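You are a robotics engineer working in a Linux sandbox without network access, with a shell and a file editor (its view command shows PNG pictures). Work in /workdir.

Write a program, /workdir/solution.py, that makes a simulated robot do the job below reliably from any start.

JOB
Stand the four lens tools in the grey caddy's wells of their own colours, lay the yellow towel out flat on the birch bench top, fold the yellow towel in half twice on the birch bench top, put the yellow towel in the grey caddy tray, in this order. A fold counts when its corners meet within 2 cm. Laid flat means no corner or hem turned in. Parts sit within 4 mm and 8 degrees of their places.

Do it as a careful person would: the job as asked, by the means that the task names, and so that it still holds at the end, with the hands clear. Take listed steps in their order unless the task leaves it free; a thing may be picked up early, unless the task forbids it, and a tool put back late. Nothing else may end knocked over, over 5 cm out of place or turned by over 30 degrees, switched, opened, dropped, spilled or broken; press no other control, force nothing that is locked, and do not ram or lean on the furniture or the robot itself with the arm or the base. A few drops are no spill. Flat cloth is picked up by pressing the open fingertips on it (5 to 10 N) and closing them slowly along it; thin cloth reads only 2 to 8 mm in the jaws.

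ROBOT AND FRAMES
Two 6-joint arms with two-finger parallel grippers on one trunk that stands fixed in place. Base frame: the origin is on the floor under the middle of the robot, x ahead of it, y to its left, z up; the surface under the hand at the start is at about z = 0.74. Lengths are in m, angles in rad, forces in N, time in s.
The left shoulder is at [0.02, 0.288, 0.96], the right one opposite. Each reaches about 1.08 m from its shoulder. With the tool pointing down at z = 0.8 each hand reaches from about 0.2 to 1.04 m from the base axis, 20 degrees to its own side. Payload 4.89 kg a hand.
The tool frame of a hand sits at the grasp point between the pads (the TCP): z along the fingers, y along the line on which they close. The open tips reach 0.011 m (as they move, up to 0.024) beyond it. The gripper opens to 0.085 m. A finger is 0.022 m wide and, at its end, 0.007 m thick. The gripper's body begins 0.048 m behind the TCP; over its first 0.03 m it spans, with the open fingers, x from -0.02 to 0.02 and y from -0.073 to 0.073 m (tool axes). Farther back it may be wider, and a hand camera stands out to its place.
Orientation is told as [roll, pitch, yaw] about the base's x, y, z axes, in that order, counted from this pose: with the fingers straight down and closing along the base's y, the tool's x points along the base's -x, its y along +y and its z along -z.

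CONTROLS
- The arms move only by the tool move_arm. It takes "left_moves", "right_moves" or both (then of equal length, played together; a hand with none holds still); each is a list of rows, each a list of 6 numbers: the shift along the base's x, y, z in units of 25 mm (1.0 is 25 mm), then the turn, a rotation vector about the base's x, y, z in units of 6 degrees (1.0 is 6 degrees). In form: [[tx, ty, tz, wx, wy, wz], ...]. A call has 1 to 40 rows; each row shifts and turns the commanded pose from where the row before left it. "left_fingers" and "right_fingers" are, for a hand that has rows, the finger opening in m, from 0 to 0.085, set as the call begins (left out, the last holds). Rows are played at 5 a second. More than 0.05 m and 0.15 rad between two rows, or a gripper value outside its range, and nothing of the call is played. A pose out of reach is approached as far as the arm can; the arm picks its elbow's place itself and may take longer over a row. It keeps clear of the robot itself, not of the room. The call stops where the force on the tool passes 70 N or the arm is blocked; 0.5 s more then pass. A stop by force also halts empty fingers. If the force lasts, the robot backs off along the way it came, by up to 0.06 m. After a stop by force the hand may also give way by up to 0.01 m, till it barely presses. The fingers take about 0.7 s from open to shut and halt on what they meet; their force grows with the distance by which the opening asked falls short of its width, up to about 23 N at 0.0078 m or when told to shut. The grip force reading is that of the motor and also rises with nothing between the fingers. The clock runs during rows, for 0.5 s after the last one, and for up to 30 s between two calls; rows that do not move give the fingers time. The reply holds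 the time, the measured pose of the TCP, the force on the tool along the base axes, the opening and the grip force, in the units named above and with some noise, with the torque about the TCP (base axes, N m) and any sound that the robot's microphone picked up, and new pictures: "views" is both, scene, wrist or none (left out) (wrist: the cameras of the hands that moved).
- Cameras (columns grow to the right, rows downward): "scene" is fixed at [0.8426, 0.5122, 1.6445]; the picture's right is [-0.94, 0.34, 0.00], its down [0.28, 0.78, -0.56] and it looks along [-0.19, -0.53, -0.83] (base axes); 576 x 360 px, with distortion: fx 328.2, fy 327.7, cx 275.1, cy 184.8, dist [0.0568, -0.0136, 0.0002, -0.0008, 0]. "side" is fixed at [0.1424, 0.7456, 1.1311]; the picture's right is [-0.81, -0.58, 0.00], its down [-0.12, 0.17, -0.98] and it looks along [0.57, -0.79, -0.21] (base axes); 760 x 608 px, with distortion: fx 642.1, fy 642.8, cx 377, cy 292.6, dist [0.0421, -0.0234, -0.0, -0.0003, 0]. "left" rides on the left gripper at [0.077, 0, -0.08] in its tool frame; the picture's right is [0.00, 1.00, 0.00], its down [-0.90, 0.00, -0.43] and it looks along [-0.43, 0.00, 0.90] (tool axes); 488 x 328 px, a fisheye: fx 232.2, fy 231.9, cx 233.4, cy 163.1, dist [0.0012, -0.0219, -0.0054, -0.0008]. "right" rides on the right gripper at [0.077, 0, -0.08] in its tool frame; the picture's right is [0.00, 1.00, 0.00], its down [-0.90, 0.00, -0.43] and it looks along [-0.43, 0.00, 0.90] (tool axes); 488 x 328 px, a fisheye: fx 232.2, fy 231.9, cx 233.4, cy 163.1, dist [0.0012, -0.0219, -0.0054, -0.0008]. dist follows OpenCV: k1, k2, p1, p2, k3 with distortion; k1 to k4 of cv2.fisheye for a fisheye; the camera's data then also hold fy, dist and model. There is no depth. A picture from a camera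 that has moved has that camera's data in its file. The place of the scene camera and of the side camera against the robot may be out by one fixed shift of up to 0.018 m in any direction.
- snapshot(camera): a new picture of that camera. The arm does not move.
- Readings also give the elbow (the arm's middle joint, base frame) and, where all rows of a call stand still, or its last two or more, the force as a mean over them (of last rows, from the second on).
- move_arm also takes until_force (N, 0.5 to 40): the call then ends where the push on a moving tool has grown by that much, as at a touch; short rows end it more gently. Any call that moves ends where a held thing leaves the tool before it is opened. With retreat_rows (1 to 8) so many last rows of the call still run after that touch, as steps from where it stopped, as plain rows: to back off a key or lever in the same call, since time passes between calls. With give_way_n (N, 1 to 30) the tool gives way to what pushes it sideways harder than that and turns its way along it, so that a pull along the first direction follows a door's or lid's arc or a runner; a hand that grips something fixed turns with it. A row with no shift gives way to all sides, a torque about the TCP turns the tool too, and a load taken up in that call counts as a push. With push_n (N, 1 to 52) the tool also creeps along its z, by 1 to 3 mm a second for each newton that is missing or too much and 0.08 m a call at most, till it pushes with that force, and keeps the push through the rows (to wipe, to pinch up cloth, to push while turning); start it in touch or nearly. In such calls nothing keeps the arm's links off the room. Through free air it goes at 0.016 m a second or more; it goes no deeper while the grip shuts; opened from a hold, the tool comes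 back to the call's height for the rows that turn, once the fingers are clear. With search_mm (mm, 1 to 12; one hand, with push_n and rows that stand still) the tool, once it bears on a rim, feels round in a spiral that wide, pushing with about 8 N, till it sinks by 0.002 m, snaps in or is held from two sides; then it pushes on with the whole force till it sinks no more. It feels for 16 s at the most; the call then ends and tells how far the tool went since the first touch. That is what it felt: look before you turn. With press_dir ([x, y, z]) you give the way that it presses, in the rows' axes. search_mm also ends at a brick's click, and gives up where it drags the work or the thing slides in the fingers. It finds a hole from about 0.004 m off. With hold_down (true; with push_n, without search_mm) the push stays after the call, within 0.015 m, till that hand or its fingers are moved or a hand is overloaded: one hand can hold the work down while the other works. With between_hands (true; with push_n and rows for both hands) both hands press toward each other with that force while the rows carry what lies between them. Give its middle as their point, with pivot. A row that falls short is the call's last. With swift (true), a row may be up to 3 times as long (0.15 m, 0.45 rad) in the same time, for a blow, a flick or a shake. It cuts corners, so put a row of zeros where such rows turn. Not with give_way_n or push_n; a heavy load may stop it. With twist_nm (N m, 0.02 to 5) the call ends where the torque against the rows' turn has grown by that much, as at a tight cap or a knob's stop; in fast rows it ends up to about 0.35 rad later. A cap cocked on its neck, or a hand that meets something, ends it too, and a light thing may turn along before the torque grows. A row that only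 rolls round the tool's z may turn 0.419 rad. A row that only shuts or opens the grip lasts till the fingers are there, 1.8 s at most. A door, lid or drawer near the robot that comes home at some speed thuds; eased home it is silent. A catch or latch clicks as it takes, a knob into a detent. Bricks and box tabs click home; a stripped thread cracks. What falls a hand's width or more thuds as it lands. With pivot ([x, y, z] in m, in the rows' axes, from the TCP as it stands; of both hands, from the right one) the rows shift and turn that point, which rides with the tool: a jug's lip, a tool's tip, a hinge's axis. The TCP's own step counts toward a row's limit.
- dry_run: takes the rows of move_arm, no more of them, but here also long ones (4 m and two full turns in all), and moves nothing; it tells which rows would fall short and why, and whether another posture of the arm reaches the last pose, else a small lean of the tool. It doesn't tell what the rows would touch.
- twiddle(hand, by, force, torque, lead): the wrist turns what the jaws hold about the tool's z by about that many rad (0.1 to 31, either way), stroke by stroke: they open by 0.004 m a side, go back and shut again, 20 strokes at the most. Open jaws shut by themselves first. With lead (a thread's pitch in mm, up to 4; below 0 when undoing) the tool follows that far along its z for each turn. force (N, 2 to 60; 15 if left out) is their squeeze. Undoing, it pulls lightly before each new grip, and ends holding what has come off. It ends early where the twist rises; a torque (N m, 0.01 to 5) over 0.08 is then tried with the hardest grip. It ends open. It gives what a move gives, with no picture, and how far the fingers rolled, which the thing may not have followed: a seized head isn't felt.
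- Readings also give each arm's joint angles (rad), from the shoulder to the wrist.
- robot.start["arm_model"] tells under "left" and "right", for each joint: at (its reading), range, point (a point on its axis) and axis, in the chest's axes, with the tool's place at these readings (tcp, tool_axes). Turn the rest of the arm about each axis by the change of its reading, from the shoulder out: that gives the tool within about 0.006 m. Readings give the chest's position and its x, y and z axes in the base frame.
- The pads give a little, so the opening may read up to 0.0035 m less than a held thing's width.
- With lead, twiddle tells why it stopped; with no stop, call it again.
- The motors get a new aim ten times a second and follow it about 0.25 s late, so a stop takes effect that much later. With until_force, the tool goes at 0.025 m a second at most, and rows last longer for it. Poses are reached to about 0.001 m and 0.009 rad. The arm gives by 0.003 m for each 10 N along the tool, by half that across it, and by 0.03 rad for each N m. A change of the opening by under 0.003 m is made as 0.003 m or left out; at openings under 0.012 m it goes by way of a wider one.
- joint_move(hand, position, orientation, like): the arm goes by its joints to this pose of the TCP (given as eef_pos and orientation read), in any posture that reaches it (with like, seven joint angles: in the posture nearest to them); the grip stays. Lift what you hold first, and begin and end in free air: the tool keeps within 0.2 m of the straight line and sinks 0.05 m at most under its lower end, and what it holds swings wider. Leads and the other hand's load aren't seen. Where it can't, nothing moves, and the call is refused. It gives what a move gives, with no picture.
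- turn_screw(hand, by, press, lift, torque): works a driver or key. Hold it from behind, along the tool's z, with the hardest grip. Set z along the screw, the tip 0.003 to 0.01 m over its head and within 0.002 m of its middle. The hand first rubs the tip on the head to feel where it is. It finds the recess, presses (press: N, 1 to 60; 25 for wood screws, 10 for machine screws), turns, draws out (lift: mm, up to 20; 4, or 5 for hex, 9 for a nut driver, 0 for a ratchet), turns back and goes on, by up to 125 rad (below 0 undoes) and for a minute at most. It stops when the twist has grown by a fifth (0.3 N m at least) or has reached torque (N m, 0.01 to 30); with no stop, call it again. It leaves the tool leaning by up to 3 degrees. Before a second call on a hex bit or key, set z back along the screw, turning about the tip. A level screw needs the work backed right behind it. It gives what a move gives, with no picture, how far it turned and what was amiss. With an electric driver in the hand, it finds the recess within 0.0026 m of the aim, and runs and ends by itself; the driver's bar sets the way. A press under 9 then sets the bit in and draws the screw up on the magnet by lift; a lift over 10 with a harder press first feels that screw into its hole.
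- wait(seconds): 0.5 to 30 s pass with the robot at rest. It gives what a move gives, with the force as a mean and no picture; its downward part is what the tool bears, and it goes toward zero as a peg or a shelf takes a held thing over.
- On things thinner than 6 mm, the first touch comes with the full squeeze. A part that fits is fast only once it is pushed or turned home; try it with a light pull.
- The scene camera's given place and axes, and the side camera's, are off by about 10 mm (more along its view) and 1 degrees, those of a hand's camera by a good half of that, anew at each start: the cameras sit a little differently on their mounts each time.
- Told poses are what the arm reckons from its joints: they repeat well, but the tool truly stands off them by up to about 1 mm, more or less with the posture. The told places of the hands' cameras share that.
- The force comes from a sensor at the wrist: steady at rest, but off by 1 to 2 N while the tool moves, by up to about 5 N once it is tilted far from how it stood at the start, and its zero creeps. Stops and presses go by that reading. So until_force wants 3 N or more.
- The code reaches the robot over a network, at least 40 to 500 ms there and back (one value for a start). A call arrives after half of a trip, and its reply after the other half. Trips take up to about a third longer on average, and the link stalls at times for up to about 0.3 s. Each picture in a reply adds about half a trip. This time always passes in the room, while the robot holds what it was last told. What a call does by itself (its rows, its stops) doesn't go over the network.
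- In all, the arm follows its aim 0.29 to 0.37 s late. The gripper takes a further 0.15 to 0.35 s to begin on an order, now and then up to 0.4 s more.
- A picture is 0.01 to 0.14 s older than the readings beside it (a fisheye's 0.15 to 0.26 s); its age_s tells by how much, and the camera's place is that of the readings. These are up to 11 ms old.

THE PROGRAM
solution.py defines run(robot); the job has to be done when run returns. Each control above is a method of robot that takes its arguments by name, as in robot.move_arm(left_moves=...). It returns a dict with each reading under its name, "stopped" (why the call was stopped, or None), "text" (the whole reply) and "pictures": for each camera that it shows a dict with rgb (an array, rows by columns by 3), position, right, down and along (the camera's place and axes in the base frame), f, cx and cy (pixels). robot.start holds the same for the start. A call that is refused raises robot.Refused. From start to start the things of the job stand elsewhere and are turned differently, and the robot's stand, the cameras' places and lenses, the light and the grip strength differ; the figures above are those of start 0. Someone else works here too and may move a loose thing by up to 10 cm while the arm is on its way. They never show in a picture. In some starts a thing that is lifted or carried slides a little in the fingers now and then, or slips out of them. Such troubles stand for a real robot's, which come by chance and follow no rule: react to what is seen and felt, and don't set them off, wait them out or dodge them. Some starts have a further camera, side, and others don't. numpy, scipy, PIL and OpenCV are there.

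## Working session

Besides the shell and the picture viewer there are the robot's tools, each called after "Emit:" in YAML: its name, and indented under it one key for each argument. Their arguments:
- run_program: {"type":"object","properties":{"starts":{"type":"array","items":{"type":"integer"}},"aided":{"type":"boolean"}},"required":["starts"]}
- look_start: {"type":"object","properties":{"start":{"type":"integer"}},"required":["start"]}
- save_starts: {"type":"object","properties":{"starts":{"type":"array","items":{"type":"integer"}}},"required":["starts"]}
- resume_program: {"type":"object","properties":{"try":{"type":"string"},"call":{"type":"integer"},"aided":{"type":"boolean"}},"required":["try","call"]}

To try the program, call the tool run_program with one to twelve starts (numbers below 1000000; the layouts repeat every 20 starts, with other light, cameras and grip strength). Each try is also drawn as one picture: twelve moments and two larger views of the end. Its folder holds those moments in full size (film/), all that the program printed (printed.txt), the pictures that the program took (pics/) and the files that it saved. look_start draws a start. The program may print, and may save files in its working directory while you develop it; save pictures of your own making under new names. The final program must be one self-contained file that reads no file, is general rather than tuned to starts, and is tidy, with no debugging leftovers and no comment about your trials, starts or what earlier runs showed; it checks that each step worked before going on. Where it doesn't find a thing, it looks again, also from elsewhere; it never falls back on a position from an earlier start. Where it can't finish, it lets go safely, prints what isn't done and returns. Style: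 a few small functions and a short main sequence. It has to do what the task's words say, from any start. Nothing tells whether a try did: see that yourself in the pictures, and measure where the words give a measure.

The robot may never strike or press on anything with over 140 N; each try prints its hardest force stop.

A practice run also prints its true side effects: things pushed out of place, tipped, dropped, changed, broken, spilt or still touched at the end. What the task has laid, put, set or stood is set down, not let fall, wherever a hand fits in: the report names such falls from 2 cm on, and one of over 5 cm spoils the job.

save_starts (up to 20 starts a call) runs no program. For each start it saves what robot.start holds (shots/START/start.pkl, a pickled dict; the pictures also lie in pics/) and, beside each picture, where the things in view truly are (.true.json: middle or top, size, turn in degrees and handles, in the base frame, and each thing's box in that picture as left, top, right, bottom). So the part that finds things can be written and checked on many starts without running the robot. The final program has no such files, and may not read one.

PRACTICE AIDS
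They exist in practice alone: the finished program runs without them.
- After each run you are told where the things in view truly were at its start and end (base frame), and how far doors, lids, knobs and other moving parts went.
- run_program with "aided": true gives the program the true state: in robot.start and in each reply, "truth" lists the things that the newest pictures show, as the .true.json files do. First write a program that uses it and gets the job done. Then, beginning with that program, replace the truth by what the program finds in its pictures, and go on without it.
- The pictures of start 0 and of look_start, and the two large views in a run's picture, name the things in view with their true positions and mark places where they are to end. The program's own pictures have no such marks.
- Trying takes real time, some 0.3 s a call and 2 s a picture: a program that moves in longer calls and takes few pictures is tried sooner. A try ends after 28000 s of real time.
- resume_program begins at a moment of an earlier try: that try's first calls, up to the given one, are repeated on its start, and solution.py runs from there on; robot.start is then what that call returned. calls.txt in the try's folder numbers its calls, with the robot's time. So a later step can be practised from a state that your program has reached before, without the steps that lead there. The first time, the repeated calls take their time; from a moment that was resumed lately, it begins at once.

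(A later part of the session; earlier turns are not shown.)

```bash
cd /workdir/dev; cat p4_cloth.py
```

```text
# ---------------------------------------------------------------- seeing the towel

def aim(hand, target, distance):
    """A pose from which the camera sees the bench round a point, clear of the fingers."""
    for pitch in range(12, -50, -3):
        rotation = turn([0, 1, 0], pitch) @ upright()
        position = above(target, 0) - rotation @ (CAMERA + distance * unit([-0.22, 0, 1]))
        if in_reach(hand, position, rotation):
            break
    return position, rotation


def overview(rig, xy, distance):
    """The left camera's view of the bench round a point, with the right hand out of the way."""
    aside = above([xy[0] - 0.15, min(xy[1] - 0.38, -0.25)], 0.28), upright()
    rig.move({"left": [aim("left", xy, distance)], "right": [aside]}, rest=2, views="wrist", fingers=0.085)
    return rig.view("left")


def bare(view, points):
    """Whether nothing but wood or the towel shows at these points."""
    return sample(view.clear, view.project(points))


def work_spot(view, bench):
    """The middle of the bare patch beside the caddy, nearest the robot, that best takes the spread towel."""
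    grid = np.stack(np.meshgrid(*[np.arange(-0.4, 0.4, 0.005)] * 2, indexing="ij"), axis=-1) + bench.spot
    free = bare(view, above(grid, 0)).astype(np.float32)
    free[abs(grid - bench.tray()[0] + [0.03, 0]).max(axis=2) < 0.12] = 0
    tight, wide = (cv2.blur(free, size, borderType=cv2.BORDER_CONSTANT) for size in ((71, 77), (101, 77)))
    score = tight + 0.2 * cv2.blur(wide, (21, 1)) - 0.3 * grid[..., 0]
    return grid[np.unravel_index(score.argmax(), score.shape)]


def towel_outline(view, height=0.003):
    """The towel's outline at this height: points 2 mm apart, anticlockwise, or None."""
    rgb = cv2.resize(view.rgb, None, fx=3, fy=3, interpolation=cv2.INTER_LINEAR)
    mask = cv2.morphologyEx(colour_mask(rgb, "yellow"), cv2.MORPH_CLOSE, np.ones((5, 5)))
    contour = max(cv2.findContours(mask, cv2.RETR_EXTERNAL, cv2.CHAIN_APPROX_NONE)[0], key=cv2.contourArea, default=[])
    if len(contour) < 200:
        return None
    points = view.hit((contour[::3, 0] - 1) / 3, height)
    if cv2.contourArea(points.astype(np.float32), True) < 0:
        points = points[::-1]
    points = np.vstack([points, points[:1]])
    length = np.r_[0, np.cumsum(np.linalg.norm(np.diff(points, axis=0), axis=1))]
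    return np.column_stack([np.interp(np.arange(0, length[-1], 0.002), length, p) for p in points.T])


def find_towel(rig, xy, distance):
    """A view centred on the towel, sought first round xy, and its outline."""
    for offset in ((0, 0), (0, -0.25), (0, 0.25), (0.15, 0)):
        view = overview(rig, xy + offset, distance if offset == (0, 0) else 0.55)
        outline = towel_outline(view)
        if outline is not None and np.linalg.norm(middle(outline) - xy - offset) > 0.08:
            view = overview(rig, middle(outline), distance)
            outline = towel_outline(view)
        if outline is not None:
            return view, outline
    raise GiveUp("the towel was not found")


def middle(outline):
    return (outline.max(axis=0) + outline.min(axis=0)) / 2


def cover(outline):
    """The share of the spread towel's area that the outline holds."""
    return cv2.contourArea(outline.astype(np.float32)) / TOWEL ** 2


Vertex = collections.namedtuple("Vertex", "xy angle outward")


def vertices(outline):
    """The outline's outward corners."""
    ahead, behind = (heading((np.roll(outline, k, axis=0) - outline).T) for k in (-16, 16))
    angles = (behind - ahead) % 360
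    sharpest = np.min([np.roll(angles, k) for k in range(-12, 13)], axis=0)
    return [Vertex(outline[i], angles[i], ahead[i] + angles[i] / 2 + 180)
            for i in np.flatnonzero((angles == sharpest) & (angles < 150))]


def quadrangle(outline, yaw=0):
    """Where four straight edges fitted to the outline meet: far left, far right, near right, near left along yaw."""
    box = cv2.boxPoints(cv2.minAreaRect(outline.astype(np.float32)))
    box = box[np.argsort((yaw + 90 - heading((box - box.mean(axis=0)).T)) % 360)]
    ends, lines = [np.linalg.norm(outline - corner, axis=1).argmin() for corner in box], []
    for start, end in zip(np.roll(ends, -1), ends):
        edge = np.roll(outline, -start, axis=0)[:max((end - start) % len(outline), 8)]
        edge = edge[len(edge) // 8:-(len(edge) // 8)]
        normal = np.linalg.svd(edge - edge.mean(axis=0))[2][1]
        lines.append([*normal, -normal @ edge.mean(axis=0)])
    meets = np.cross(np.roll(lines, 1, axis=0), lines)
    return meets[:, :2] / (meets[:, 2:] + 1e-12)


def measure(outline, yaw=0):
    """The lengths of the far, right, near and left edge, and how far the outline falls short of each corner."""
    corners = quadrangle(outline, yaw)
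    return (np.linalg.norm(corners - np.roll(corners, -1, axis=0), axis=1),
            np.linalg.norm(outline - corners[:, None], axis=2).min(axis=1))


def is_flat(outline):
    sides, gaps = measure(outline)
    return cover(outline) > 0.96 and sides.min() > 0.97 * TOWEL and gaps.max() < 0.011


# ---------------------------------------------------------------- pinching the towel

Pinch = collections.namedtuple("Pinch", "cost xy rotation outward opening force edge splay")


def tip_pose(xy, height, rotation):
    """The pose that has the fingertips at this height over xy."""
    return above(xy, height + 0.011 * abs(rotation[2, 0]) + 0.012 * abs(rotation[2, 1])) - 0.024 * rotation[:, 2], rotation


def splayed(yaw, splay):
    """The hand turned by yaw, its wrist leaning toward the camera's side."""
    return turn([*direction(yaw + 90), 0], -splay) @ upright(yaw)


def level_grip(hand, xy, yaw, splay=0):
    """The turn of the hand, nearest that splay, that reaches xy with both fingertips on the bench, or None."""
    for lean in sorted(range(-32, 33, 4), key=lambda lean: abs(lean - splay)):
        if -172 < yaw * SIDE[hand] < 130 and in_reach(hand, *tip_pose(xy, 0.03, splayed(yaw, lean))):
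            return splayed(yaw, lean)
    return None


def carry_pose(hand, xy, height, yaw, outward=None, splay=0):
    rotation = level_grip(hand, xy, yaw, splay) if height < 0.05 else None
    if rotation is None:
        rotation = leaned(hand, above(xy, height + 0.03), splayed(yaw, splay), outward)[1]
    return tip_pose(xy, height, rotation)


def pinch_at(hand, outline, xy, yaw, outward, opening, force=7, splay=0):
    """The pinch that closes on xy with the hand turned so, or None where it is out of reach."""
    rotation, distances = level_grip(hand, xy, yaw, splay), np.linalg.norm(outline - xy, axis=1)
    if rotation is None:
        return None
    cost = 0.002 * np.degrees(np.arccos(-rotation[2, 2].clip(-1, 1))) + 0.00003 * abs(yaw)
    return Pinch(cost, xy, rotation, outward, opening, force, outline[distances < 0.06], splay)


def has_room(pinch, view, bench):
    points = hand_points(pinch.opening + 0.006) @ pinch.rotation.T + tip_pose(pinch.xy, 0, pinch.rotation)[0]
    return bare(view, above(points[points[:, 2] < TABLE + 0.015], 0)).all() and clearance(points, bench.places()) > 0.008


def hem_pinches(hand, view, outline, vertex, bench):
    """Ways to pinch beside a vertex, closing along one of its two edges so that its tip stays uncreased."""
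    found = []
    for sense, flip in itertools.product((1, -1), (90, -90)):
        outward = vertex.outward + sense * min(vertex.angle, 110) / 2
        xy = vertex.xy - P("along") * direction(outward) - sense * P("inset") * direction(outward - 90)
        pinch = pinch_at(hand, outline, xy, wrap(outward + flip), outward, P("opening"))
        if pinch and has_room(pinch, view, bench):
            found.append(pinch._replace(rotation=turn([*direction(outward + 90), 0], 2) @ pinch.rotation))
    return found


def follow_edge(view, pinch):
    """The pinch, moved with the cloth's edge as a close picture shows it, or None if the edge is gone."""
    steps = np.roll(pinch.edge, -2, axis=0) - np.roll(pinch.edge, 2, axis=0)
    good = np.linalg.norm(steps, axis=1) < 0.01
    points = above(pinch.edge[good], 0.003)
    normals = view.project(points + 0.3 * np.cross(above(steps[good], -TABLE), [0, 0, 1])) - view.project(points)
    mask = cv2.GaussianBlur(view.mask("yellow"), (0, 0), 2)
    stay = 1 - 200 * np.linspace(-0.012, 0.012, 25) ** 2
    shift, share = slide(view, mask, points, normals, 0.012, 0.001, lambda d: d * np.outer(stay, stay).reshape(-1, 1))
    dbg("   edge", shift, share)  #D
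    return pinch._replace(xy=pinch.xy + shift, edge=pinch.edge + shift) if share > 0.1 else None


def squeeze(rig, plans, again):
    """Press the open fingertips on the cloth and close them; return the pinches that hold nothing."""
    hands, press = list(plans), dict(rows=3, push_n=max(p.force for p in plans.values()), press_dir=[0, 0, -1])
    rig.move({h: [tip_pose(p.xy, 0.006, p.rotation)] for h, p in plans.items()}, step=0.01, until_force=12, views="wrist")
    if again:
        rig.grip(hands, None, **press)
        rig.grip(hands, P("mid"), **press)
        rig.shift(hands, [0, 0, 0.008], views="wrist")
        rig.grip(hands, again, views="wrist")
    rig.grip(hands, None, **press)
    rig.grip(hands, 0.0, **press)
    rig.shift(hands, [0, 0, 0.012], step=0.012, views="wrist")
    return {h: p for h, p in plans.items() if not rig.holding(h)}


def take(rig, plans, again=None):
    """Pinch the cloth as planned; return the pinches made, or None with the hands open and clear."""
    path = {h: [leaned(h, above(p.xy, 0.17), p.rotation), tip_pose(p.xy, 0.05, p.rotation)] for h, p in plans.items()}
    made = {}
    for attempt in range(3):
        if not rig.move(path, fingers={h: p.opening for h, p in plans.items()}, rest=2, views="wrist"):
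            break
        plans = {h: follow_edge(rig.view(h), p) or (p if attempt else None) for h, p in plans.items()}
        if None in plans.values():
            break
        made.update(plans)
        keep("pinch", plans=dict(plans), params=dict(PARAMS), attempt=attempt)  #D
        missed = squeeze(rig, plans, again)
        dbg("PINCH", attempt, *["%s o%.3f w%.4f/%.0f" % (h, p.opening, rig.width(h), rig.state[h + "_gripper_force"]) for h, p in plans.items()])  #D
        if not missed:
            return made
        plans = {h: p._replace(opening=min(p.opening + 0.014, 0.084), xy=p.xy - 0.007 * direction(p.outward))
                 for h, p in missed.items()}
        path = {h: [tip_pose(p.xy, 0.05, p.rotation)] for h, p in plans.items()}
    return let_go(rig, list(made or plans))


def carry(rig, poses, **options):
    """Move the hands on to their poses, also when the cloth slips out of one of them."""
    for _ in range(3):
        if rig.move({h: [pose] for h, pose in poses.items()}, **options) or "left the tool" not in (rig.state["stopped"] or ""):
            break


def let_go(rig, hands, strokes=None, opening=0.04, **options):
    """Open the hands and lift them; with strokes, smooth the pinched cloth down on the way."""
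    if strokes:
        rig.move({h: [(rig.pose(h)[0] + [*strokes[h], 0], rig.pose(h)[1])] for h in hands}, step=0.01, fingers=opening, views="wrist", **options)
    else:
        rig.grip(hands, opening)
    rig.move({h: [leaned(h, above(rig.pose(h)[0], max(TRAVEL, rig.pose(h)[0][2] - TABLE)), rig.pose(h)[1])] for h in hands}, views="wrist")


class Pair:
    """Both hands, carrying the towel stretched between two pinches."""

    def __init__(self, rig, pinches):
        self.rig, self.pinches = rig, pinches
        chord = pinches["left"].xy - pinches["right"].xy
        self.start, self.half = pinches["right"].xy + chord / 2, np.linalg.norm(chord) / 2
        self.skew = wrap(heading(chord) - 90)
        self.yaws = {h: wrap(yaw_of(p.rotation) - self.skew, -20 * SIDE[h]) for h, p in pinches.items()}

    def poses(self, xy, height, skew=0):
        return {h: carry_pose(h, xy + SIDE[h] * self.half * direction(90 + skew), height,
                              self.yaws[h] + skew, [1, 0], p.splay) for h, p in self.pinches.items()}

    def go(self, xy, height, skew=0, **options):
        """Carry the towel there; tell whether both hands still hold it."""
        carry(self.rig, self.poses(xy, height, skew), **options)
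        return all(self.rig.holding(h) for h in BOTH)

    def stretch(self):
        poses = {h: self.rig.pose(h) for h in BOTH}
        self.rig.move({h: [(p + [0, SIDE[h] * (0.21 - self.half), 0], r)] for h, (p, r) in poses.items()},
                      step=0.005, until_force=3, views="both")
        self.half += (self.rig.pose("left")[0] - self.rig.pose("right")[0] - poses["left"][0] + poses["right"][0])[1] / 2 - 0.003


# ---------------------------------------------------------------- spreading the towel

def choose_pair(view, outline, bench, rng):
    """A pinch for each hand at the two vertices most like the ends of one hem, best on the far side."""
    tips = vertices(outline)
    ways = {(h, i): hem_pinches(h, view, outline, v, bench) for h in BOTH for i, v in enumerate(tips)}
    weight = 0.3 if cover(outline) > 0.4 else 0.08
    costs = [0.0015 * min(abs(v.angle - 88), 40 if v.angle < 88 else 90) - weight * v.xy[0] + 0.015 * rng.random() for v in tips]
    options = []
    for (i, p), (j, q) in itertools.permutations(enumerate(tips), 2):
        length, skew = np.linalg.norm(p.xy - q.xy), wrap(heading(p.xy - q.xy) - 90)
        if length > 0.15 and abs(skew) < 100:
            aside = (outline - q.xy) @ direction(skew)
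            cost = costs[i] + costs[j] + 0.6 * abs(length - TOWEL) + 0.6 * min(aside.max(), -aside.min()) + 0.0002 * abs(skew)
            options += [(cost + sum(c.cost + 0.001 * abs(wrap(c.outward - skew - 90 * side)) for c, side in ((a, 1), (b, -1))), {"left": a, "right": b})
                        for a in ways["left", i] for b in ways["right", j]]
    for _, plans in sorted(options, key=lambda option: option[0]):
        carried = Pair(None, plans).poses(bench.spot, 0.16)
        if (arms_apart({h: tip_pose(p.xy, 0, p.rotation) for h, p in plans.items()}) and arms_apart(carried)
                and all(-150 < SIDE[h] * yaw_of(rotation) < 120 for h, (_, rotation) in carried.items())):
            return plans
    return None


def lay_down(rig, hand, spot):
    """Hang the towel from one hand and lay it lengthwise on the work spot."""
    other = BOTH[hand == "left"]
    park(rig, other)
    here, rotation = rig.pose(hand)
    for xy, height in ((here, 0.38), (spot + [0.05, 0.02 * SIDE[hand]], 0.38), (spot - [0.1, 0], 0.03)):
        carry(rig, {hand: carry_pose(hand, xy, height, yaw_of(rotation))})
    let_go(rig, [hand])


def shake_out(rig, view, outline, bench, rng):
    """Bring the towel to the work spot with one hand, by a tip of it or else by its middle."""
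    ways = [(way.cost + 0.0005 * v.angle, h, way) for v in vertices(outline) for h in BOTH
            for way in hem_pinches(h, view, outline, v, bench)]
    centre = max(outline[::8] * 0.3 + 0.7 * middle(outline),
                 key=lambda xy: cv2.pointPolygonTest(outline.astype(np.float32), tuple(xy), True))
    for hand, yaw in itertools.product(BOTH, range(-90, 91, 30)):
        way = pinch_at(hand, outline, centre, yaw, yaw, 0.06)
        if way and clearance(hand_points(0.06) @ way.rotation.T + above(centre, 0.024), bench.places()) > 0.008:
            ways.append((way.cost + 0.1, hand, way))
    if not ways:
        raise GiveUp("the towel lies out of reach")
    _, hand, way = min(ways, key=lambda option: option[0] + 0.05 * rng.random())
    keep("plan", outline=outline, plans={hand: way})  #D
    park(rig, BOTH[hand == "left"])
    if take(rig, {hand: way}):
        lay_down(rig, hand, bench.spot)


def drape(rig, pair, spot):
    """Lift the towel by two points, draw it taut and lay it down toward the robot."""
    pair.half -= 0.005
    if pair.go((pair.start + spot) / 2, 0.16, pair.skew / 2) and pair.go(spot - [0.03, 0], 0.35):
        pair.stretch()
        far = spot + [next((x for x in np.arange(0.23, 0, -0.01)
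                            if all(r[2, 2] < -0.52 for _, r in pair.poses(spot + [x, 0], 0.33).values())), 0), 0]
        dbg("   way", -1, "run-up", far - spot, "half", pair.half)  #D
        if all(map(rig.holding, BOTH)) and pair.go(far, 0.33, rest=2) and pair.go(far, P("low")):
            pair.go(spot - [0.11, 0], 0.03, step=0.03)
            pair.go(spot - [P("end"), 0], P("height"), step=0.02, views="wrist")
            return let_go(rig, BOTH, {h: [-P("wipe"), 0.01 * SIDE[h]] for h in BOTH}, P("release"))
    holders = [h for h in BOTH if rig.holding(h)]
    return lay_down(rig, holders[0], spot) if holders else let_go(rig, BOTH)


def drag(rig, starts, ends):
    """Press the towel with both hands' fingertips and slide it over the bench."""
    turns = {h: level_grip(h, max(starts[h], ends[h], key=lambda xy: xy[0]), 0) for h in BOTH}
    if any(rotation is None for rotation in turns.values()):
        return
    press = dict(push_n=P("drag"), press_dir=[0, 0, -1])
    rig.move({h: [tip_pose(starts[h], 0.05, turns[h])] for h in BOTH}, fingers=P("pad"))
    rig.move({h: [tip_pose(starts[h], 0.005, turns[h])] for h in BOTH}, step=0.012, until_force=12, views="wrist")
    rig.grip(BOTH, None, rows=3, **press)
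    rig.move({h: [(rig.pose(h)[0] + [*(ends[h] - starts[h]), 0], turns[h])] for h in BOTH}, step=0.012, views="wrist", **press)
    rig.shift(BOTH, [0, 0, 0.08], step=0.02, views="wrist")


def smooth(rig, bench, outline):
    """Slide the near hem off the bench so that it hangs open, and draw it back over the edge."""
    front, corners = bench.spot[0] - 0.19, quadrangle(outline)
    travel = min(corners[2:, 0].mean() + 0.07, corners[:2, 0].mean() - 0.7 * TOWEL) - front
    starts = {h: np.array([front + 0.02 + travel, 0]) for h in BOTH}
    for hand, far, near in (("left", *corners[[0, 3]]), ("right", *corners[[1, 2]])):
        starts[hand][1] = np.interp(starts[hand][0], *np.array([near, far]).T) - 0.04 * SIDE[hand]
    drag(rig, starts, {h: np.array([front + 0.02, bench.spot[1] + SIDE[h] * (starts["left"] - starts["right"])[1] / 2 + SIDE[h] * P("spread")]) for h in BOTH})
    outline = find_towel(rig, bench.spot - [0.05, 0], 0.45)[1]
    keep("plan", outline=outline, plans={})  #D
    corners = dict(zip(BOTH, quadrangle(outline)))
    inset = {h: np.array([0.014, 0.03 * SIDE[h]]) for h in BOTH}
    drag(rig, {h: corners[h] - inset[h] for h in BOTH}, {h: bench.spot + [0.15, SIDE[h] * TOWEL / 2] - inset[h] for h in BOTH})


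def spread_towel(rig, bench, rng):
    """Drape and smooth the towel until it lies flat; return its outline."""
    smoothed, misses = 0, 0
    for _ in range(ROUNDS):
        shuffle_params()  #D
        view, outline = find_towel(rig, bench.spot, 0.52)
        bench.spot = work_spot(view, bench)
        dbg("ROUND cover %.2f" % cover(outline), is_flat(outline), *measure(outline), bench.spot - bench.caddy[:2], PARAMS)  #D
        keep("round", outline=outline, params=dict(PARAMS), way=-1)  #D
        placed = np.linalg.norm(middle(outline) - bench.spot) < 0.07
        if is_flat(outline) and placed and smoothed:
            keep("plan", outline=outline, plans={})  #D
            return outline
        check_time(rig)  #D
        sides, gaps = measure(outline)
        if placed and smoothed < 1 and cover(outline) > 0.7 and abs(sides[0] / TOWEL - 1) < 0.06 and gaps[:2].max() < 0.012:
            keep("plan", outline=outline, plans={})  #D
            smooth(rig, bench, outline)
            smoothed += 1
            continue
        plans = choose_pair(view, outline, bench, rng) if misses < 3 else None
        if plans is None:
            shake_out(rig, view, outline, bench, rng)
            smoothed, misses = 0, 0
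            continue
        keep("plan", outline=outline, plans=plans)  #D
        if pinches := take(rig, plans):
            smoothed, misses = 0, 0
            drape(rig, Pair(rig, pinches), bench.spot)
        else:
            misses += 1
    raise GiveUp("the towel could not be laid flat")


# ---------------------------------------------------------------- folding the towel

def fold(rig, outline, layers, goal):
    """Lift the towel by both ends of its middle line and lay it down doubled at the goal; return its outline."""
    start_yaw, yaw = (0, P("frame")) if layers == 1 else (P("frame") - 90, P("frame") - 90)
    ahead, hang = direction(yaw), (TOWEL - P("opening%d" % layers) - 0.6 * P("again%d" % layers)) / 2 + 0.004
    far_left, far_right, near_right, near_left = quadrangle(outline, start_yaw)
    share = 0.5 + (P("bias1") if layers == 1 else -P("bias2")) / TOWEL
    ends = {"left": near_left + share * (far_left - near_left), "right": near_right + share * (far_right - near_right)}
    across = heading(ends["left"] - ends["right"])
    plans = {h: pinch_at(h, outline, ends[h] - SIDE[h] * P("inset1" if layers == 1 else "inset_" + h) * direction(across), across - 90 - 90 * SIDE[h],
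                         across - 90 + 90 * SIDE[h], P("opening%d" % layers), P("force%d" % layers),
                         0 if layers == 1 else P("splay_" + h)) for h in BOTH}
    pinches = None not in plans.values() and take(rig, plans, P("again%d" % layers))
    if not pinches:
        return None
    widths = [rig.width(h) for h in BOTH]  #D
    pair = Pair(rig, pinches)
    pair.go(pair.start, 0.17, pair.skew, step=0.02, views="wrist")
    for short, height in (((0.31, 0.17), (0.31, 0.08), (0.04, 0.03), (0, 0.008)) if layers == 1 and P("edge1") else
                          ((0.24, hang + 0.015), (0.15, hang - 0.01), (0.09, hang - 0.04), (0.04, 0.04), (0, 0.008))):
        pair.go(goal - short * ahead, height, yaw, step=0.02, views="wrist")
    let_go(rig, BOTH, {h: P("wipe%d" % layers) * ahead for h in BOTH}, 0.025)
    _, outline = find_towel(rig, goal - 0.06 * ahead, 0.4)
    sides, gaps = measure(outline, yaw)
    dbg("FOLD%d" % layers, sides, gaps, spread(rig, layers), widths, PARAMS)  #D
    keep("fold", stage=layers, outline=outline, params=dict(PARAMS))  #D
    return outline if abs(sides / TOWEL - ([1 / layers, 0.5] * 2)).max() < 0.08 else None


def put_in_tray(rig, bench, outline):
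    """Draw the folded towel by its last crease over the rim into the tray; tell whether it lies there folded."""
    _, far_right, near_right, _ = quadrangle(outline, P("frame"))
    yaw, opening = heading(far_right - near_right), P("opening3")
    xy = (far_right + near_right) / 2 + (opening / 2 - P("gap3")) * direction(yaw + 90)
    plan = pinch_at("right", outline, xy, yaw, yaw - 90, opening, P("force3"))
    park(rig, "left")
    if not plan or not take(rig, {"right": plan}):
        return False
    width = rig.width("right")  #D
    tray, yaw = bench.tray()
    left, lift = direction(yaw + 90), P("lift3")
    for place, height in ((xy - 0.03 * left, lift), (tray + 0.13 * left, lift), (tray - 0.03 * left, lift), (tray - 0.06 * left, 0.016)):
        carry(rig, {"right": carry_pose("right", place, height, yaw)}, step=0.02, views="wrist")
    let_go(rig, ["right"], {"right": -P("wipe3") * left}, 0.03)
    outline = towel_outline(rig.look("right", aim("right", tray, 0.33), fingers=0.085), 0.008)
    dbg("TRAY", *measure(outline), middle(outline) - tray, spread(rig, 2), width, PARAMS)  #D
    keep("fold", stage=3, outline=outline, params=dict(PARAMS))  #D
    return True
```

```bash
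cd /workdir/dev; cat rounds.py; cat seq.py; cat st.py; cat dbg.py; cat ov.sh; cat x6.py; cat x5.py
```

```text
import sys,pickle,glob; sys.path.insert(0,'..')
from mont import *
dbg=print; keep=lambda *a,**k:None
exec(''.join(open(f).read() for f in 'p1_core.py p2_rig.py p3_tools.py p4_cloth.py'.split()))
def topdown(v,c,half=0.26,res=0.002,z=0.003):
    a=np.arange(half,-half,-res); X,Y=np.meshgrid(c[0]+a,c[1]+a,indexing='ij')
    im=sample(np.ascontiguousarray(v.picture['rgb'][...,::-1]),v.project(np.dstack([X,Y,np.full(X.shape,TABLE+z)]))).copy()
    f=lambda p:(int(round((c[1]+half-p[1])/res)),int(round((c[0]+half-p[0])/res)))
    return im,f
def towel(st): return next((t for t in st.get('truth') or [] if t['name']=='yellow towel'),None)
def panels(run,half=0.23,res=0.002):
    L=pickle.load(open(run+'/log.pkl','rb')); out=[]; lab=[]; last=None
    m=[e for e in L if e['tag']=='mounts'][0]
    for e in L:
        if e['tag']=='pic' and 'left' in e['st']['pictures']: last=e
        if e['tag']=='plan':
            v=View(last['st']['pictures']['left'],m['mounts']['left']); o=e['outline']
            im,f=topdown(v,(o.max(0)+o.min(0))/2,half,res)
            t=towel(last['st'])
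            if t:
                for k,p in enumerate(t['own_corners']): cv2.circle(im,f(p),3,(0,0,255),1)
            for h,p in e['plans'].items():
                d=(p['rotation']@[0,p['opening']/2,0])[:2]; cv2.line(im,f(p['xy']-d),f(p['xy']+d),(255,0,0) if h=='left' else (0,140,0),2)
            out.append(im); lab.append('%s #%d %.2f/%.2f'%(run.split('start')[-1],last['n'],cover(o),t['lies_open'] if t else 0))
    return out,lab
if __name__=='__main__':
    runs=sorted(glob.glob('../runs/%s_start*'%sys.argv[1]),key=lambda r:int(r.split('start')[-1].split('_')[0]))
    if len(sys.argv)>2: runs=[r for r in runs if r.split('start')[-1] in sys.argv[2].split(',')]
    P=[panels(r) for r in runs]; P=[p for p in P if p[0]]; n=min(10,max(len(p[0]) for p in P)); ims=[];labs=[]
    for o,l in P:
        pad=(-len(o))%n; ims+=o+[np.zeros((9,9,3),np.uint8)]*pad; labs+=l+['']*pad
    mont(ims,'/tmp/a.png',n,float(sys.argv[3]) if len(sys.argv)>3 else 0.85,labs)
import sys,pickle; sys.path.insert(0,'..')
from mont import *
# seq.py cols scale RUN.START:cams:n1-n2 (whole pictures)
ims=[];lab=[]
for a in sys.argv[3:]:
    run,cam,ns=a.split(':'); ns=[int(n) for n in ns.split(',')] if '-' not in ns else range(int(ns.split('-')[0]),int(ns.split('-')[1])+1)
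    r,s=run.split('.')
    for e in pickle.load(open(f'../runs/{r}_start{s}/log.pkl','rb')):
        if e['tag']=='pic' and e['n'] in ns:
            for c in cam.split(','):
                if c in e['st']['pictures']:
                    im=e['st']['pictures'][c]['rgb'][...,::-1][20:328,60:420]
                    im=(255*(im/255.)**0.8).astype(np.uint8)
                    ims.append(cv2.resize(im,None,fx=float(sys.argv[2]),fy=float(sys.argv[2]),interpolation=cv2.INTER_CUBIC)); lab.append(f"{s} #{e['n']} {c[0]}")
mont(ims,'/tmp/a.png',int(sys.argv[1]),1,lab)
import sys,glob,re,ast
keys=sys.argv[2].split(',') if len(sys.argv)>2 else []
for d in sorted(glob.glob('../runs/%s_start*'%sys.argv[1]),key=lambda r:int(r.split('start')[-1])):
    out=''; t=0
    for l in open(d+'/dbg.txt'):
        if l.startswith('#'): t=l.split()[1][2:-2]
        mm=lambda s:' '.join('%d'%round(1000*x) for x in ast.literal_eval(s))
        P=ast.literal_eval(l[l.index('{'):]) if l.startswith(('FOLD','TRAY')) and '{' in l else {}
        if l.startswith('pick'): out+=' '+l.split()[1][0]
        elif l.startswith('   touch'): out+='.'
        elif l.startswith('   feet'): out+=' feet(%s)'%mm(l[8:].replace('nan','9'))
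        elif l.startswith('ROUND'): out+=' %s%s'%(l.split()[2],'*' if 'True' in l else '')
        elif l.startswith('   way'): out+=' D'
        elif l.startswith('PINCH') and 'w0.000' in l: out+=' miss'
        elif l.startswith(('FOLD','TRAY')):
            a=re.findall(r'\[[^\[\]]*\]',l.split('{')[0]); tr=re.search(r"\('TRUE'.*?\)",l)
            out+='\n     %s t=%s sides %s gaps %s %s %s %s\n    '%(l.split()[0],t,mm(a[0]),mm(a[1]),tr[0][9:-1] if tr else None,mm(a[-1]),{k:P[k] for k in keys if k[-1]==l[4:5].replace(' ','3')})
        elif l.startswith(('GIVE','Trace')): out+=' '+l.strip()
    print(d.split('start')[-1]+':',re.sub(r'\n\s*\n','\n',out).rstrip())


import pickle as _pickle, time as _time, traceback as _tb
_LOG = []
_F = open("dbg.txt", "w")
def dbg(*a):
    print(*[np.round(x, 4).tolist() if isinstance(x, (np.ndarray, np.floating)) else x for x in a], file=_F, flush=True)
def truth(st, name):
    return next((t for t in st.get("truth") or [] if t["name"] == name), None)
def keep(tag, **kw):
    if "plans" in kw: kw["plans"] = {h: p._asdict() for h, p in kw["plans"].items()}
    _LOG.append(dict(tag=tag, **kw))
class _Spy:
    def __init__(s, robot):
        s._r = robot; s.start = robot.start; s.Refused = robot.Refused; s.n = 0; s.t0 = _time.time(); s.truth = {}
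        s._see(robot.start)
    def _see(s, st):
        for t in st.get("truth") or []: s.truth[t["name"]] = t
    def __getattr__(s, name):
        def call(**kw):
            s.n += 1
            st = getattr(s._r, name)(**kw); s._see(st)
            if "t" in st:
                hs = [h for h in SIDE if h + "_moves" in kw]
                opts = {k: (round(v, 4) if isinstance(v, float) else v) for k, v in kw.items() if not k.endswith("_moves") and v != "none"}
                extra = [l[:110] for l in st["text"].split("\n") if not l.startswith(("left_", "right_", "chest", "t:")) and "allow a turn" not in l]
                dbg("#%d t=%.1f r=%.0f" % (s.n, st["t"], _time.time() - s.t0), len(kw.get(hs[0] + "_moves")) if hs else name, *["%s %s %s F%s w%.4f/%.0f" % (h[0].upper(), st[h + "_eef_pos"], np.degrees(st[h + "_orientation"]).round().astype(int).tolist(), st[h + "_ft_force"], st[h + "_gripper_width"], st[h + "_gripper_force"]) for h in hs], opts, *extra)
            if st.get("pictures"):
                _LOG.append(dict(tag="pic", n=s.n, st=st))
                t = truth(st, "yellow towel")
                if t and getattr(s, "last", None) != t["own_corners"]:
                    s.last = t["own_corners"]; dbg("      towel", t["own_corners"], t["top_z"], t["lies_open"])
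            return st
        return call
_run = run
def run(robot):
    try:
        _run(_Spy(robot))
    except Exception:
        dbg(_tb.format_exc()); raise
    finally:
        _pickle.dump(_LOG, open("log.pkl", "wb"))
#!/bin/bash
cd /workdir/dev; echo "OVER = dict($2)" > /tmp/ov.py; ./mk.sh e7.py $1 /tmp/ov.py
def run(robot):
    global RNG, LIMIT
    RNG = np.random.default_rng(1); LIMIT = 2000
    shuffle_params()
    rig, rng = Rig(robot), np.random.default_rng(0)
    rig.mounts = {'left': np.array([0.00100924, -0.01536631, 0.00406623, 0.00146131, -0.00052537, -0.01998995]), 'right': np.array([-0.0097922, -0.01077947, 0.00807591, 0.00554224, 0.00190692, -0.00270547])}
    bench = Bench(np.array([0.7031964, -0.15105689, 0.00414321])); bench.stowed = set(TOOLS); bench.spot = bench.caddy[:2] + [0.05, 0.37]
    keep("mounts", mounts=rig.mounts, caddy=bench.caddy)
    for over in OVER["seq"] + [None]:
        view, outline = find_towel(rig, bench.spot, 0.45)
        dbg("REPORT cover %.2f" % cover(outline), is_flat(outline), *measure(outline))
        plans = choose_pair(view, outline, bench, rng)
        keep("plan", outline=outline, plans=plans or {})
        if over is None: break
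        PARAMS.update(over)
        if over.get('smooth'): smooth(rig, bench, outline)
        elif pinches := take(rig, plans):
            drape(rig, Pair(rig, pinches), bench.spot)
def run(robot):
    global RNG, LIMIT
    RNG = np.random.default_rng(1); LIMIT = 2000
    CHOICES.update(wipe1=(0.03,), wipe2=(0.03,), opening3=(0.035,))
    shuffle_params(); PARAMS.update(OVER)
    rig, rng = Rig(robot), np.random.default_rng(0)
    rig.mounts = {'left': np.array([0.00100924, -0.01536631, 0.00406623, 0.00146131, -0.00052537, -0.01998995]), 'right': np.array([-0.0097922, -0.01077947, 0.00807591, 0.00554224, 0.00190692, -0.00270547])}
    bench = Bench(np.array([0.7031964, -0.15105689, 0.00414321])); bench.stowed = set(TOOLS); bench.spot = bench.caddy[:2] + [0.05, 0.375]
    keep("mounts", mounts=rig.mounts, caddy=bench.caddy)
    fold(rig, find_towel(rig, bench.spot, 0.4)[1], 2, bench.spot + [0.06, -0.09])
```

```bash
cd /workdir/dev; python3 rounds.py 030; python3 st.py 030 edge1,low
```

```text
56:  o feet(-16 -18 -27 -30) o feet(-17 -18 -28 -30) o feet(-16 -18 -27 -30) o feet(-16 -18 -27 -30) o feet(-17 -18 -27 -30) o feet(-16 -18 -28 -30) o feet(-17 -18 -28 -30) o feet(-16 -18 -28 -30) GIVEUP not in its well: orange brush, green swab tube, blue spray bottle, red blower
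57:  o. g. b. r. feet(2 4 -5 1) feet(1 4 -8 1) feet(1 3 -5 1) feet(1 3 -5 1) feet(1 3 -6 1) feet(1 3 -6 1) feet(1 4 -4 1) 0.31 D 0.55 D 0.68 D 0.78 D 0.78 GIVEUP time
58:  o. g. b. r. feet(0 1 2 0) 0.31 D 0.39 D 0.77 D 0.72 D 0.68 D 0.76 miss D 0.79 1.01*
     FOLD1 t=418 sides 315 161 321 157 gaps 2 0 5 8 [5, 19], 0.758 2 2 {'edge1': 1}
     FOLD2 t=462 sides 161 168 157 163 gaps 4 2 5 4 [6, 6, 12, 14, 17, 20], 0.768 6 4 {}
     TRAY t=487 sides 155 154 161 156 gaps 3 3 3 4 [1, 6, 6, 26, 31, 32], 0.771 1000 6000 6000 26000 31000 32000 {}
59:  o. g. b. r. feet(2 3 -3 1) 0.26 D 0.64 D 0.75 D 0.81 miss D 0.84 miss D 0.85 miss D 0.83 GIVEUP time
60:  o....... g.. b. r. feet(2 4 2 1) 0.25 D 0.30 0.20 D 0.49 D 0.73 0.98 D 0.86 GIVEUP time
61:  o. g. b. r... feet(1 4 0 0) 0.26 D 0.62 miss D 0.80 D 0.82 1.00*
     FOLD1 t=371 sides 316 160 316 158 gaps 2 1 7 2 [10, 18], 0.757 2 3 {'edge1': 0}
     FOLD2 t=421 sides 158 171 167 147 gaps 5 4 19 6 [17, 18, 24, 30, 41, 44], 0.766 4 4 {}
     TRAY t=453 sides 140 156 168 165 gaps 4 1 4 14 [15, 15, 21, 27, 34, 39], 0.782 15000 15000 21000 27000 34000 39000 {}
62:  o... g. b. r. feet(1 1 -12 0) feet(2 2 -13 0) feet(1 2 -15 0) feet(1 1 -15 0) feet(2 2 -13 0) feet(1 2 -13 0) feet(2 2 -13 1) feet(2 1 -14 -1) GIVEUP not in its well: blue spray bottle
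63:  o. g. b. r. feet(1 3 -3 1) 0.24 miss D 0.41 miss D 0.49 D 0.38 D 0.81 1.01*
     FOLD1 t=423 sides 318 159 316 158 gaps 2 1 8 6 [6, 7], 0.755 3 3 {'edge1': 0}
     FOLD2 t=474 sides 160 160 162 161 gaps 5 2 3 5 [4, 5, 7, 7, 8, 9], 0.762 5 5 {}
     TRAY t=503 sides 154 154 162 165 gaps 4 6 2 13 [2, 6, 7, 22, 24, 27], 0.774 2000 6000 7000 22000 24000 27000 {}
66:  o. b. r. g. feet(2 2 2 0) 0.27 D 0.64 D 0.81 D 0.83 1.01*
     FOLD1 t=348 sides 317 159 328 158 gaps 2 0 5 12 [10, 19], 0.757 3 3 {'edge1': 1}
     FOLD2 t=400 sides 166 179 168 165 gaps 3 9 14 4 [14, 19, 21, 34, 48, 54], 0.761 3 4 {}
     TRAY t=433 sides 172 168 194 156 gaps 3 1 15 2 [12, 32, 36, 39, 68, 70], 0.775 12000 32000 36000 39000 68000 70000 {}
67:  o... g. b. r. feet(1 2 -13 1) feet(1 2 -13 2) feet(0 2 -12 1) feet(0 2 -12 1) feet(0 3 -13 1) feet(1 3 -11 1) feet(1 3 -12 1) feet(0 2 -11 1) GIVEUP not in its well: blue spray bottle
68:  o... g... b........................ feet(1 3 -27 -30) b........................ feet(1 3 -26 -30) b. r. feet(1 3 -5 1) feet(1 3 -6 1) feet(2 2 -5 1) b feet(1 2 1 2) GIVEUP time
69:  o. g. b. r... feet(3 4 -9 0) feet(2 3 -10 1) feet(2 3 -10 1) feet(3 3 -10 0) feet(3 4 -9 0) feet(2 3 -11 1) feet(2 4 -10 0) feet(2 3 -10 0) GIVEUP not in its well: blue spray bottleTraceback (most recent call last):
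  File "/workdir/dev/rounds.py", line 29, in <module>
    P=[panels(r) for r in runs]; P=[p for p in P if p[0]]; n=min(10,max(len(p[0]) for p in P)); ims=[];labs=[]
       ~~~~~~^^^
  File "/workdir/dev/rounds.py", line 13, in panels
    m=[e for e in L if e['tag']=='mounts'][0]
      ~~~~~~~~~~~~~~~~~~~~~~~~~~~~~~~~~~~~^^^
IndexError: list index out of range
```

```bash
cd /workdir/dev; python3 rounds.py 030 57,58,59,60,61,63,66 0.95
```

```text
(no output)
```

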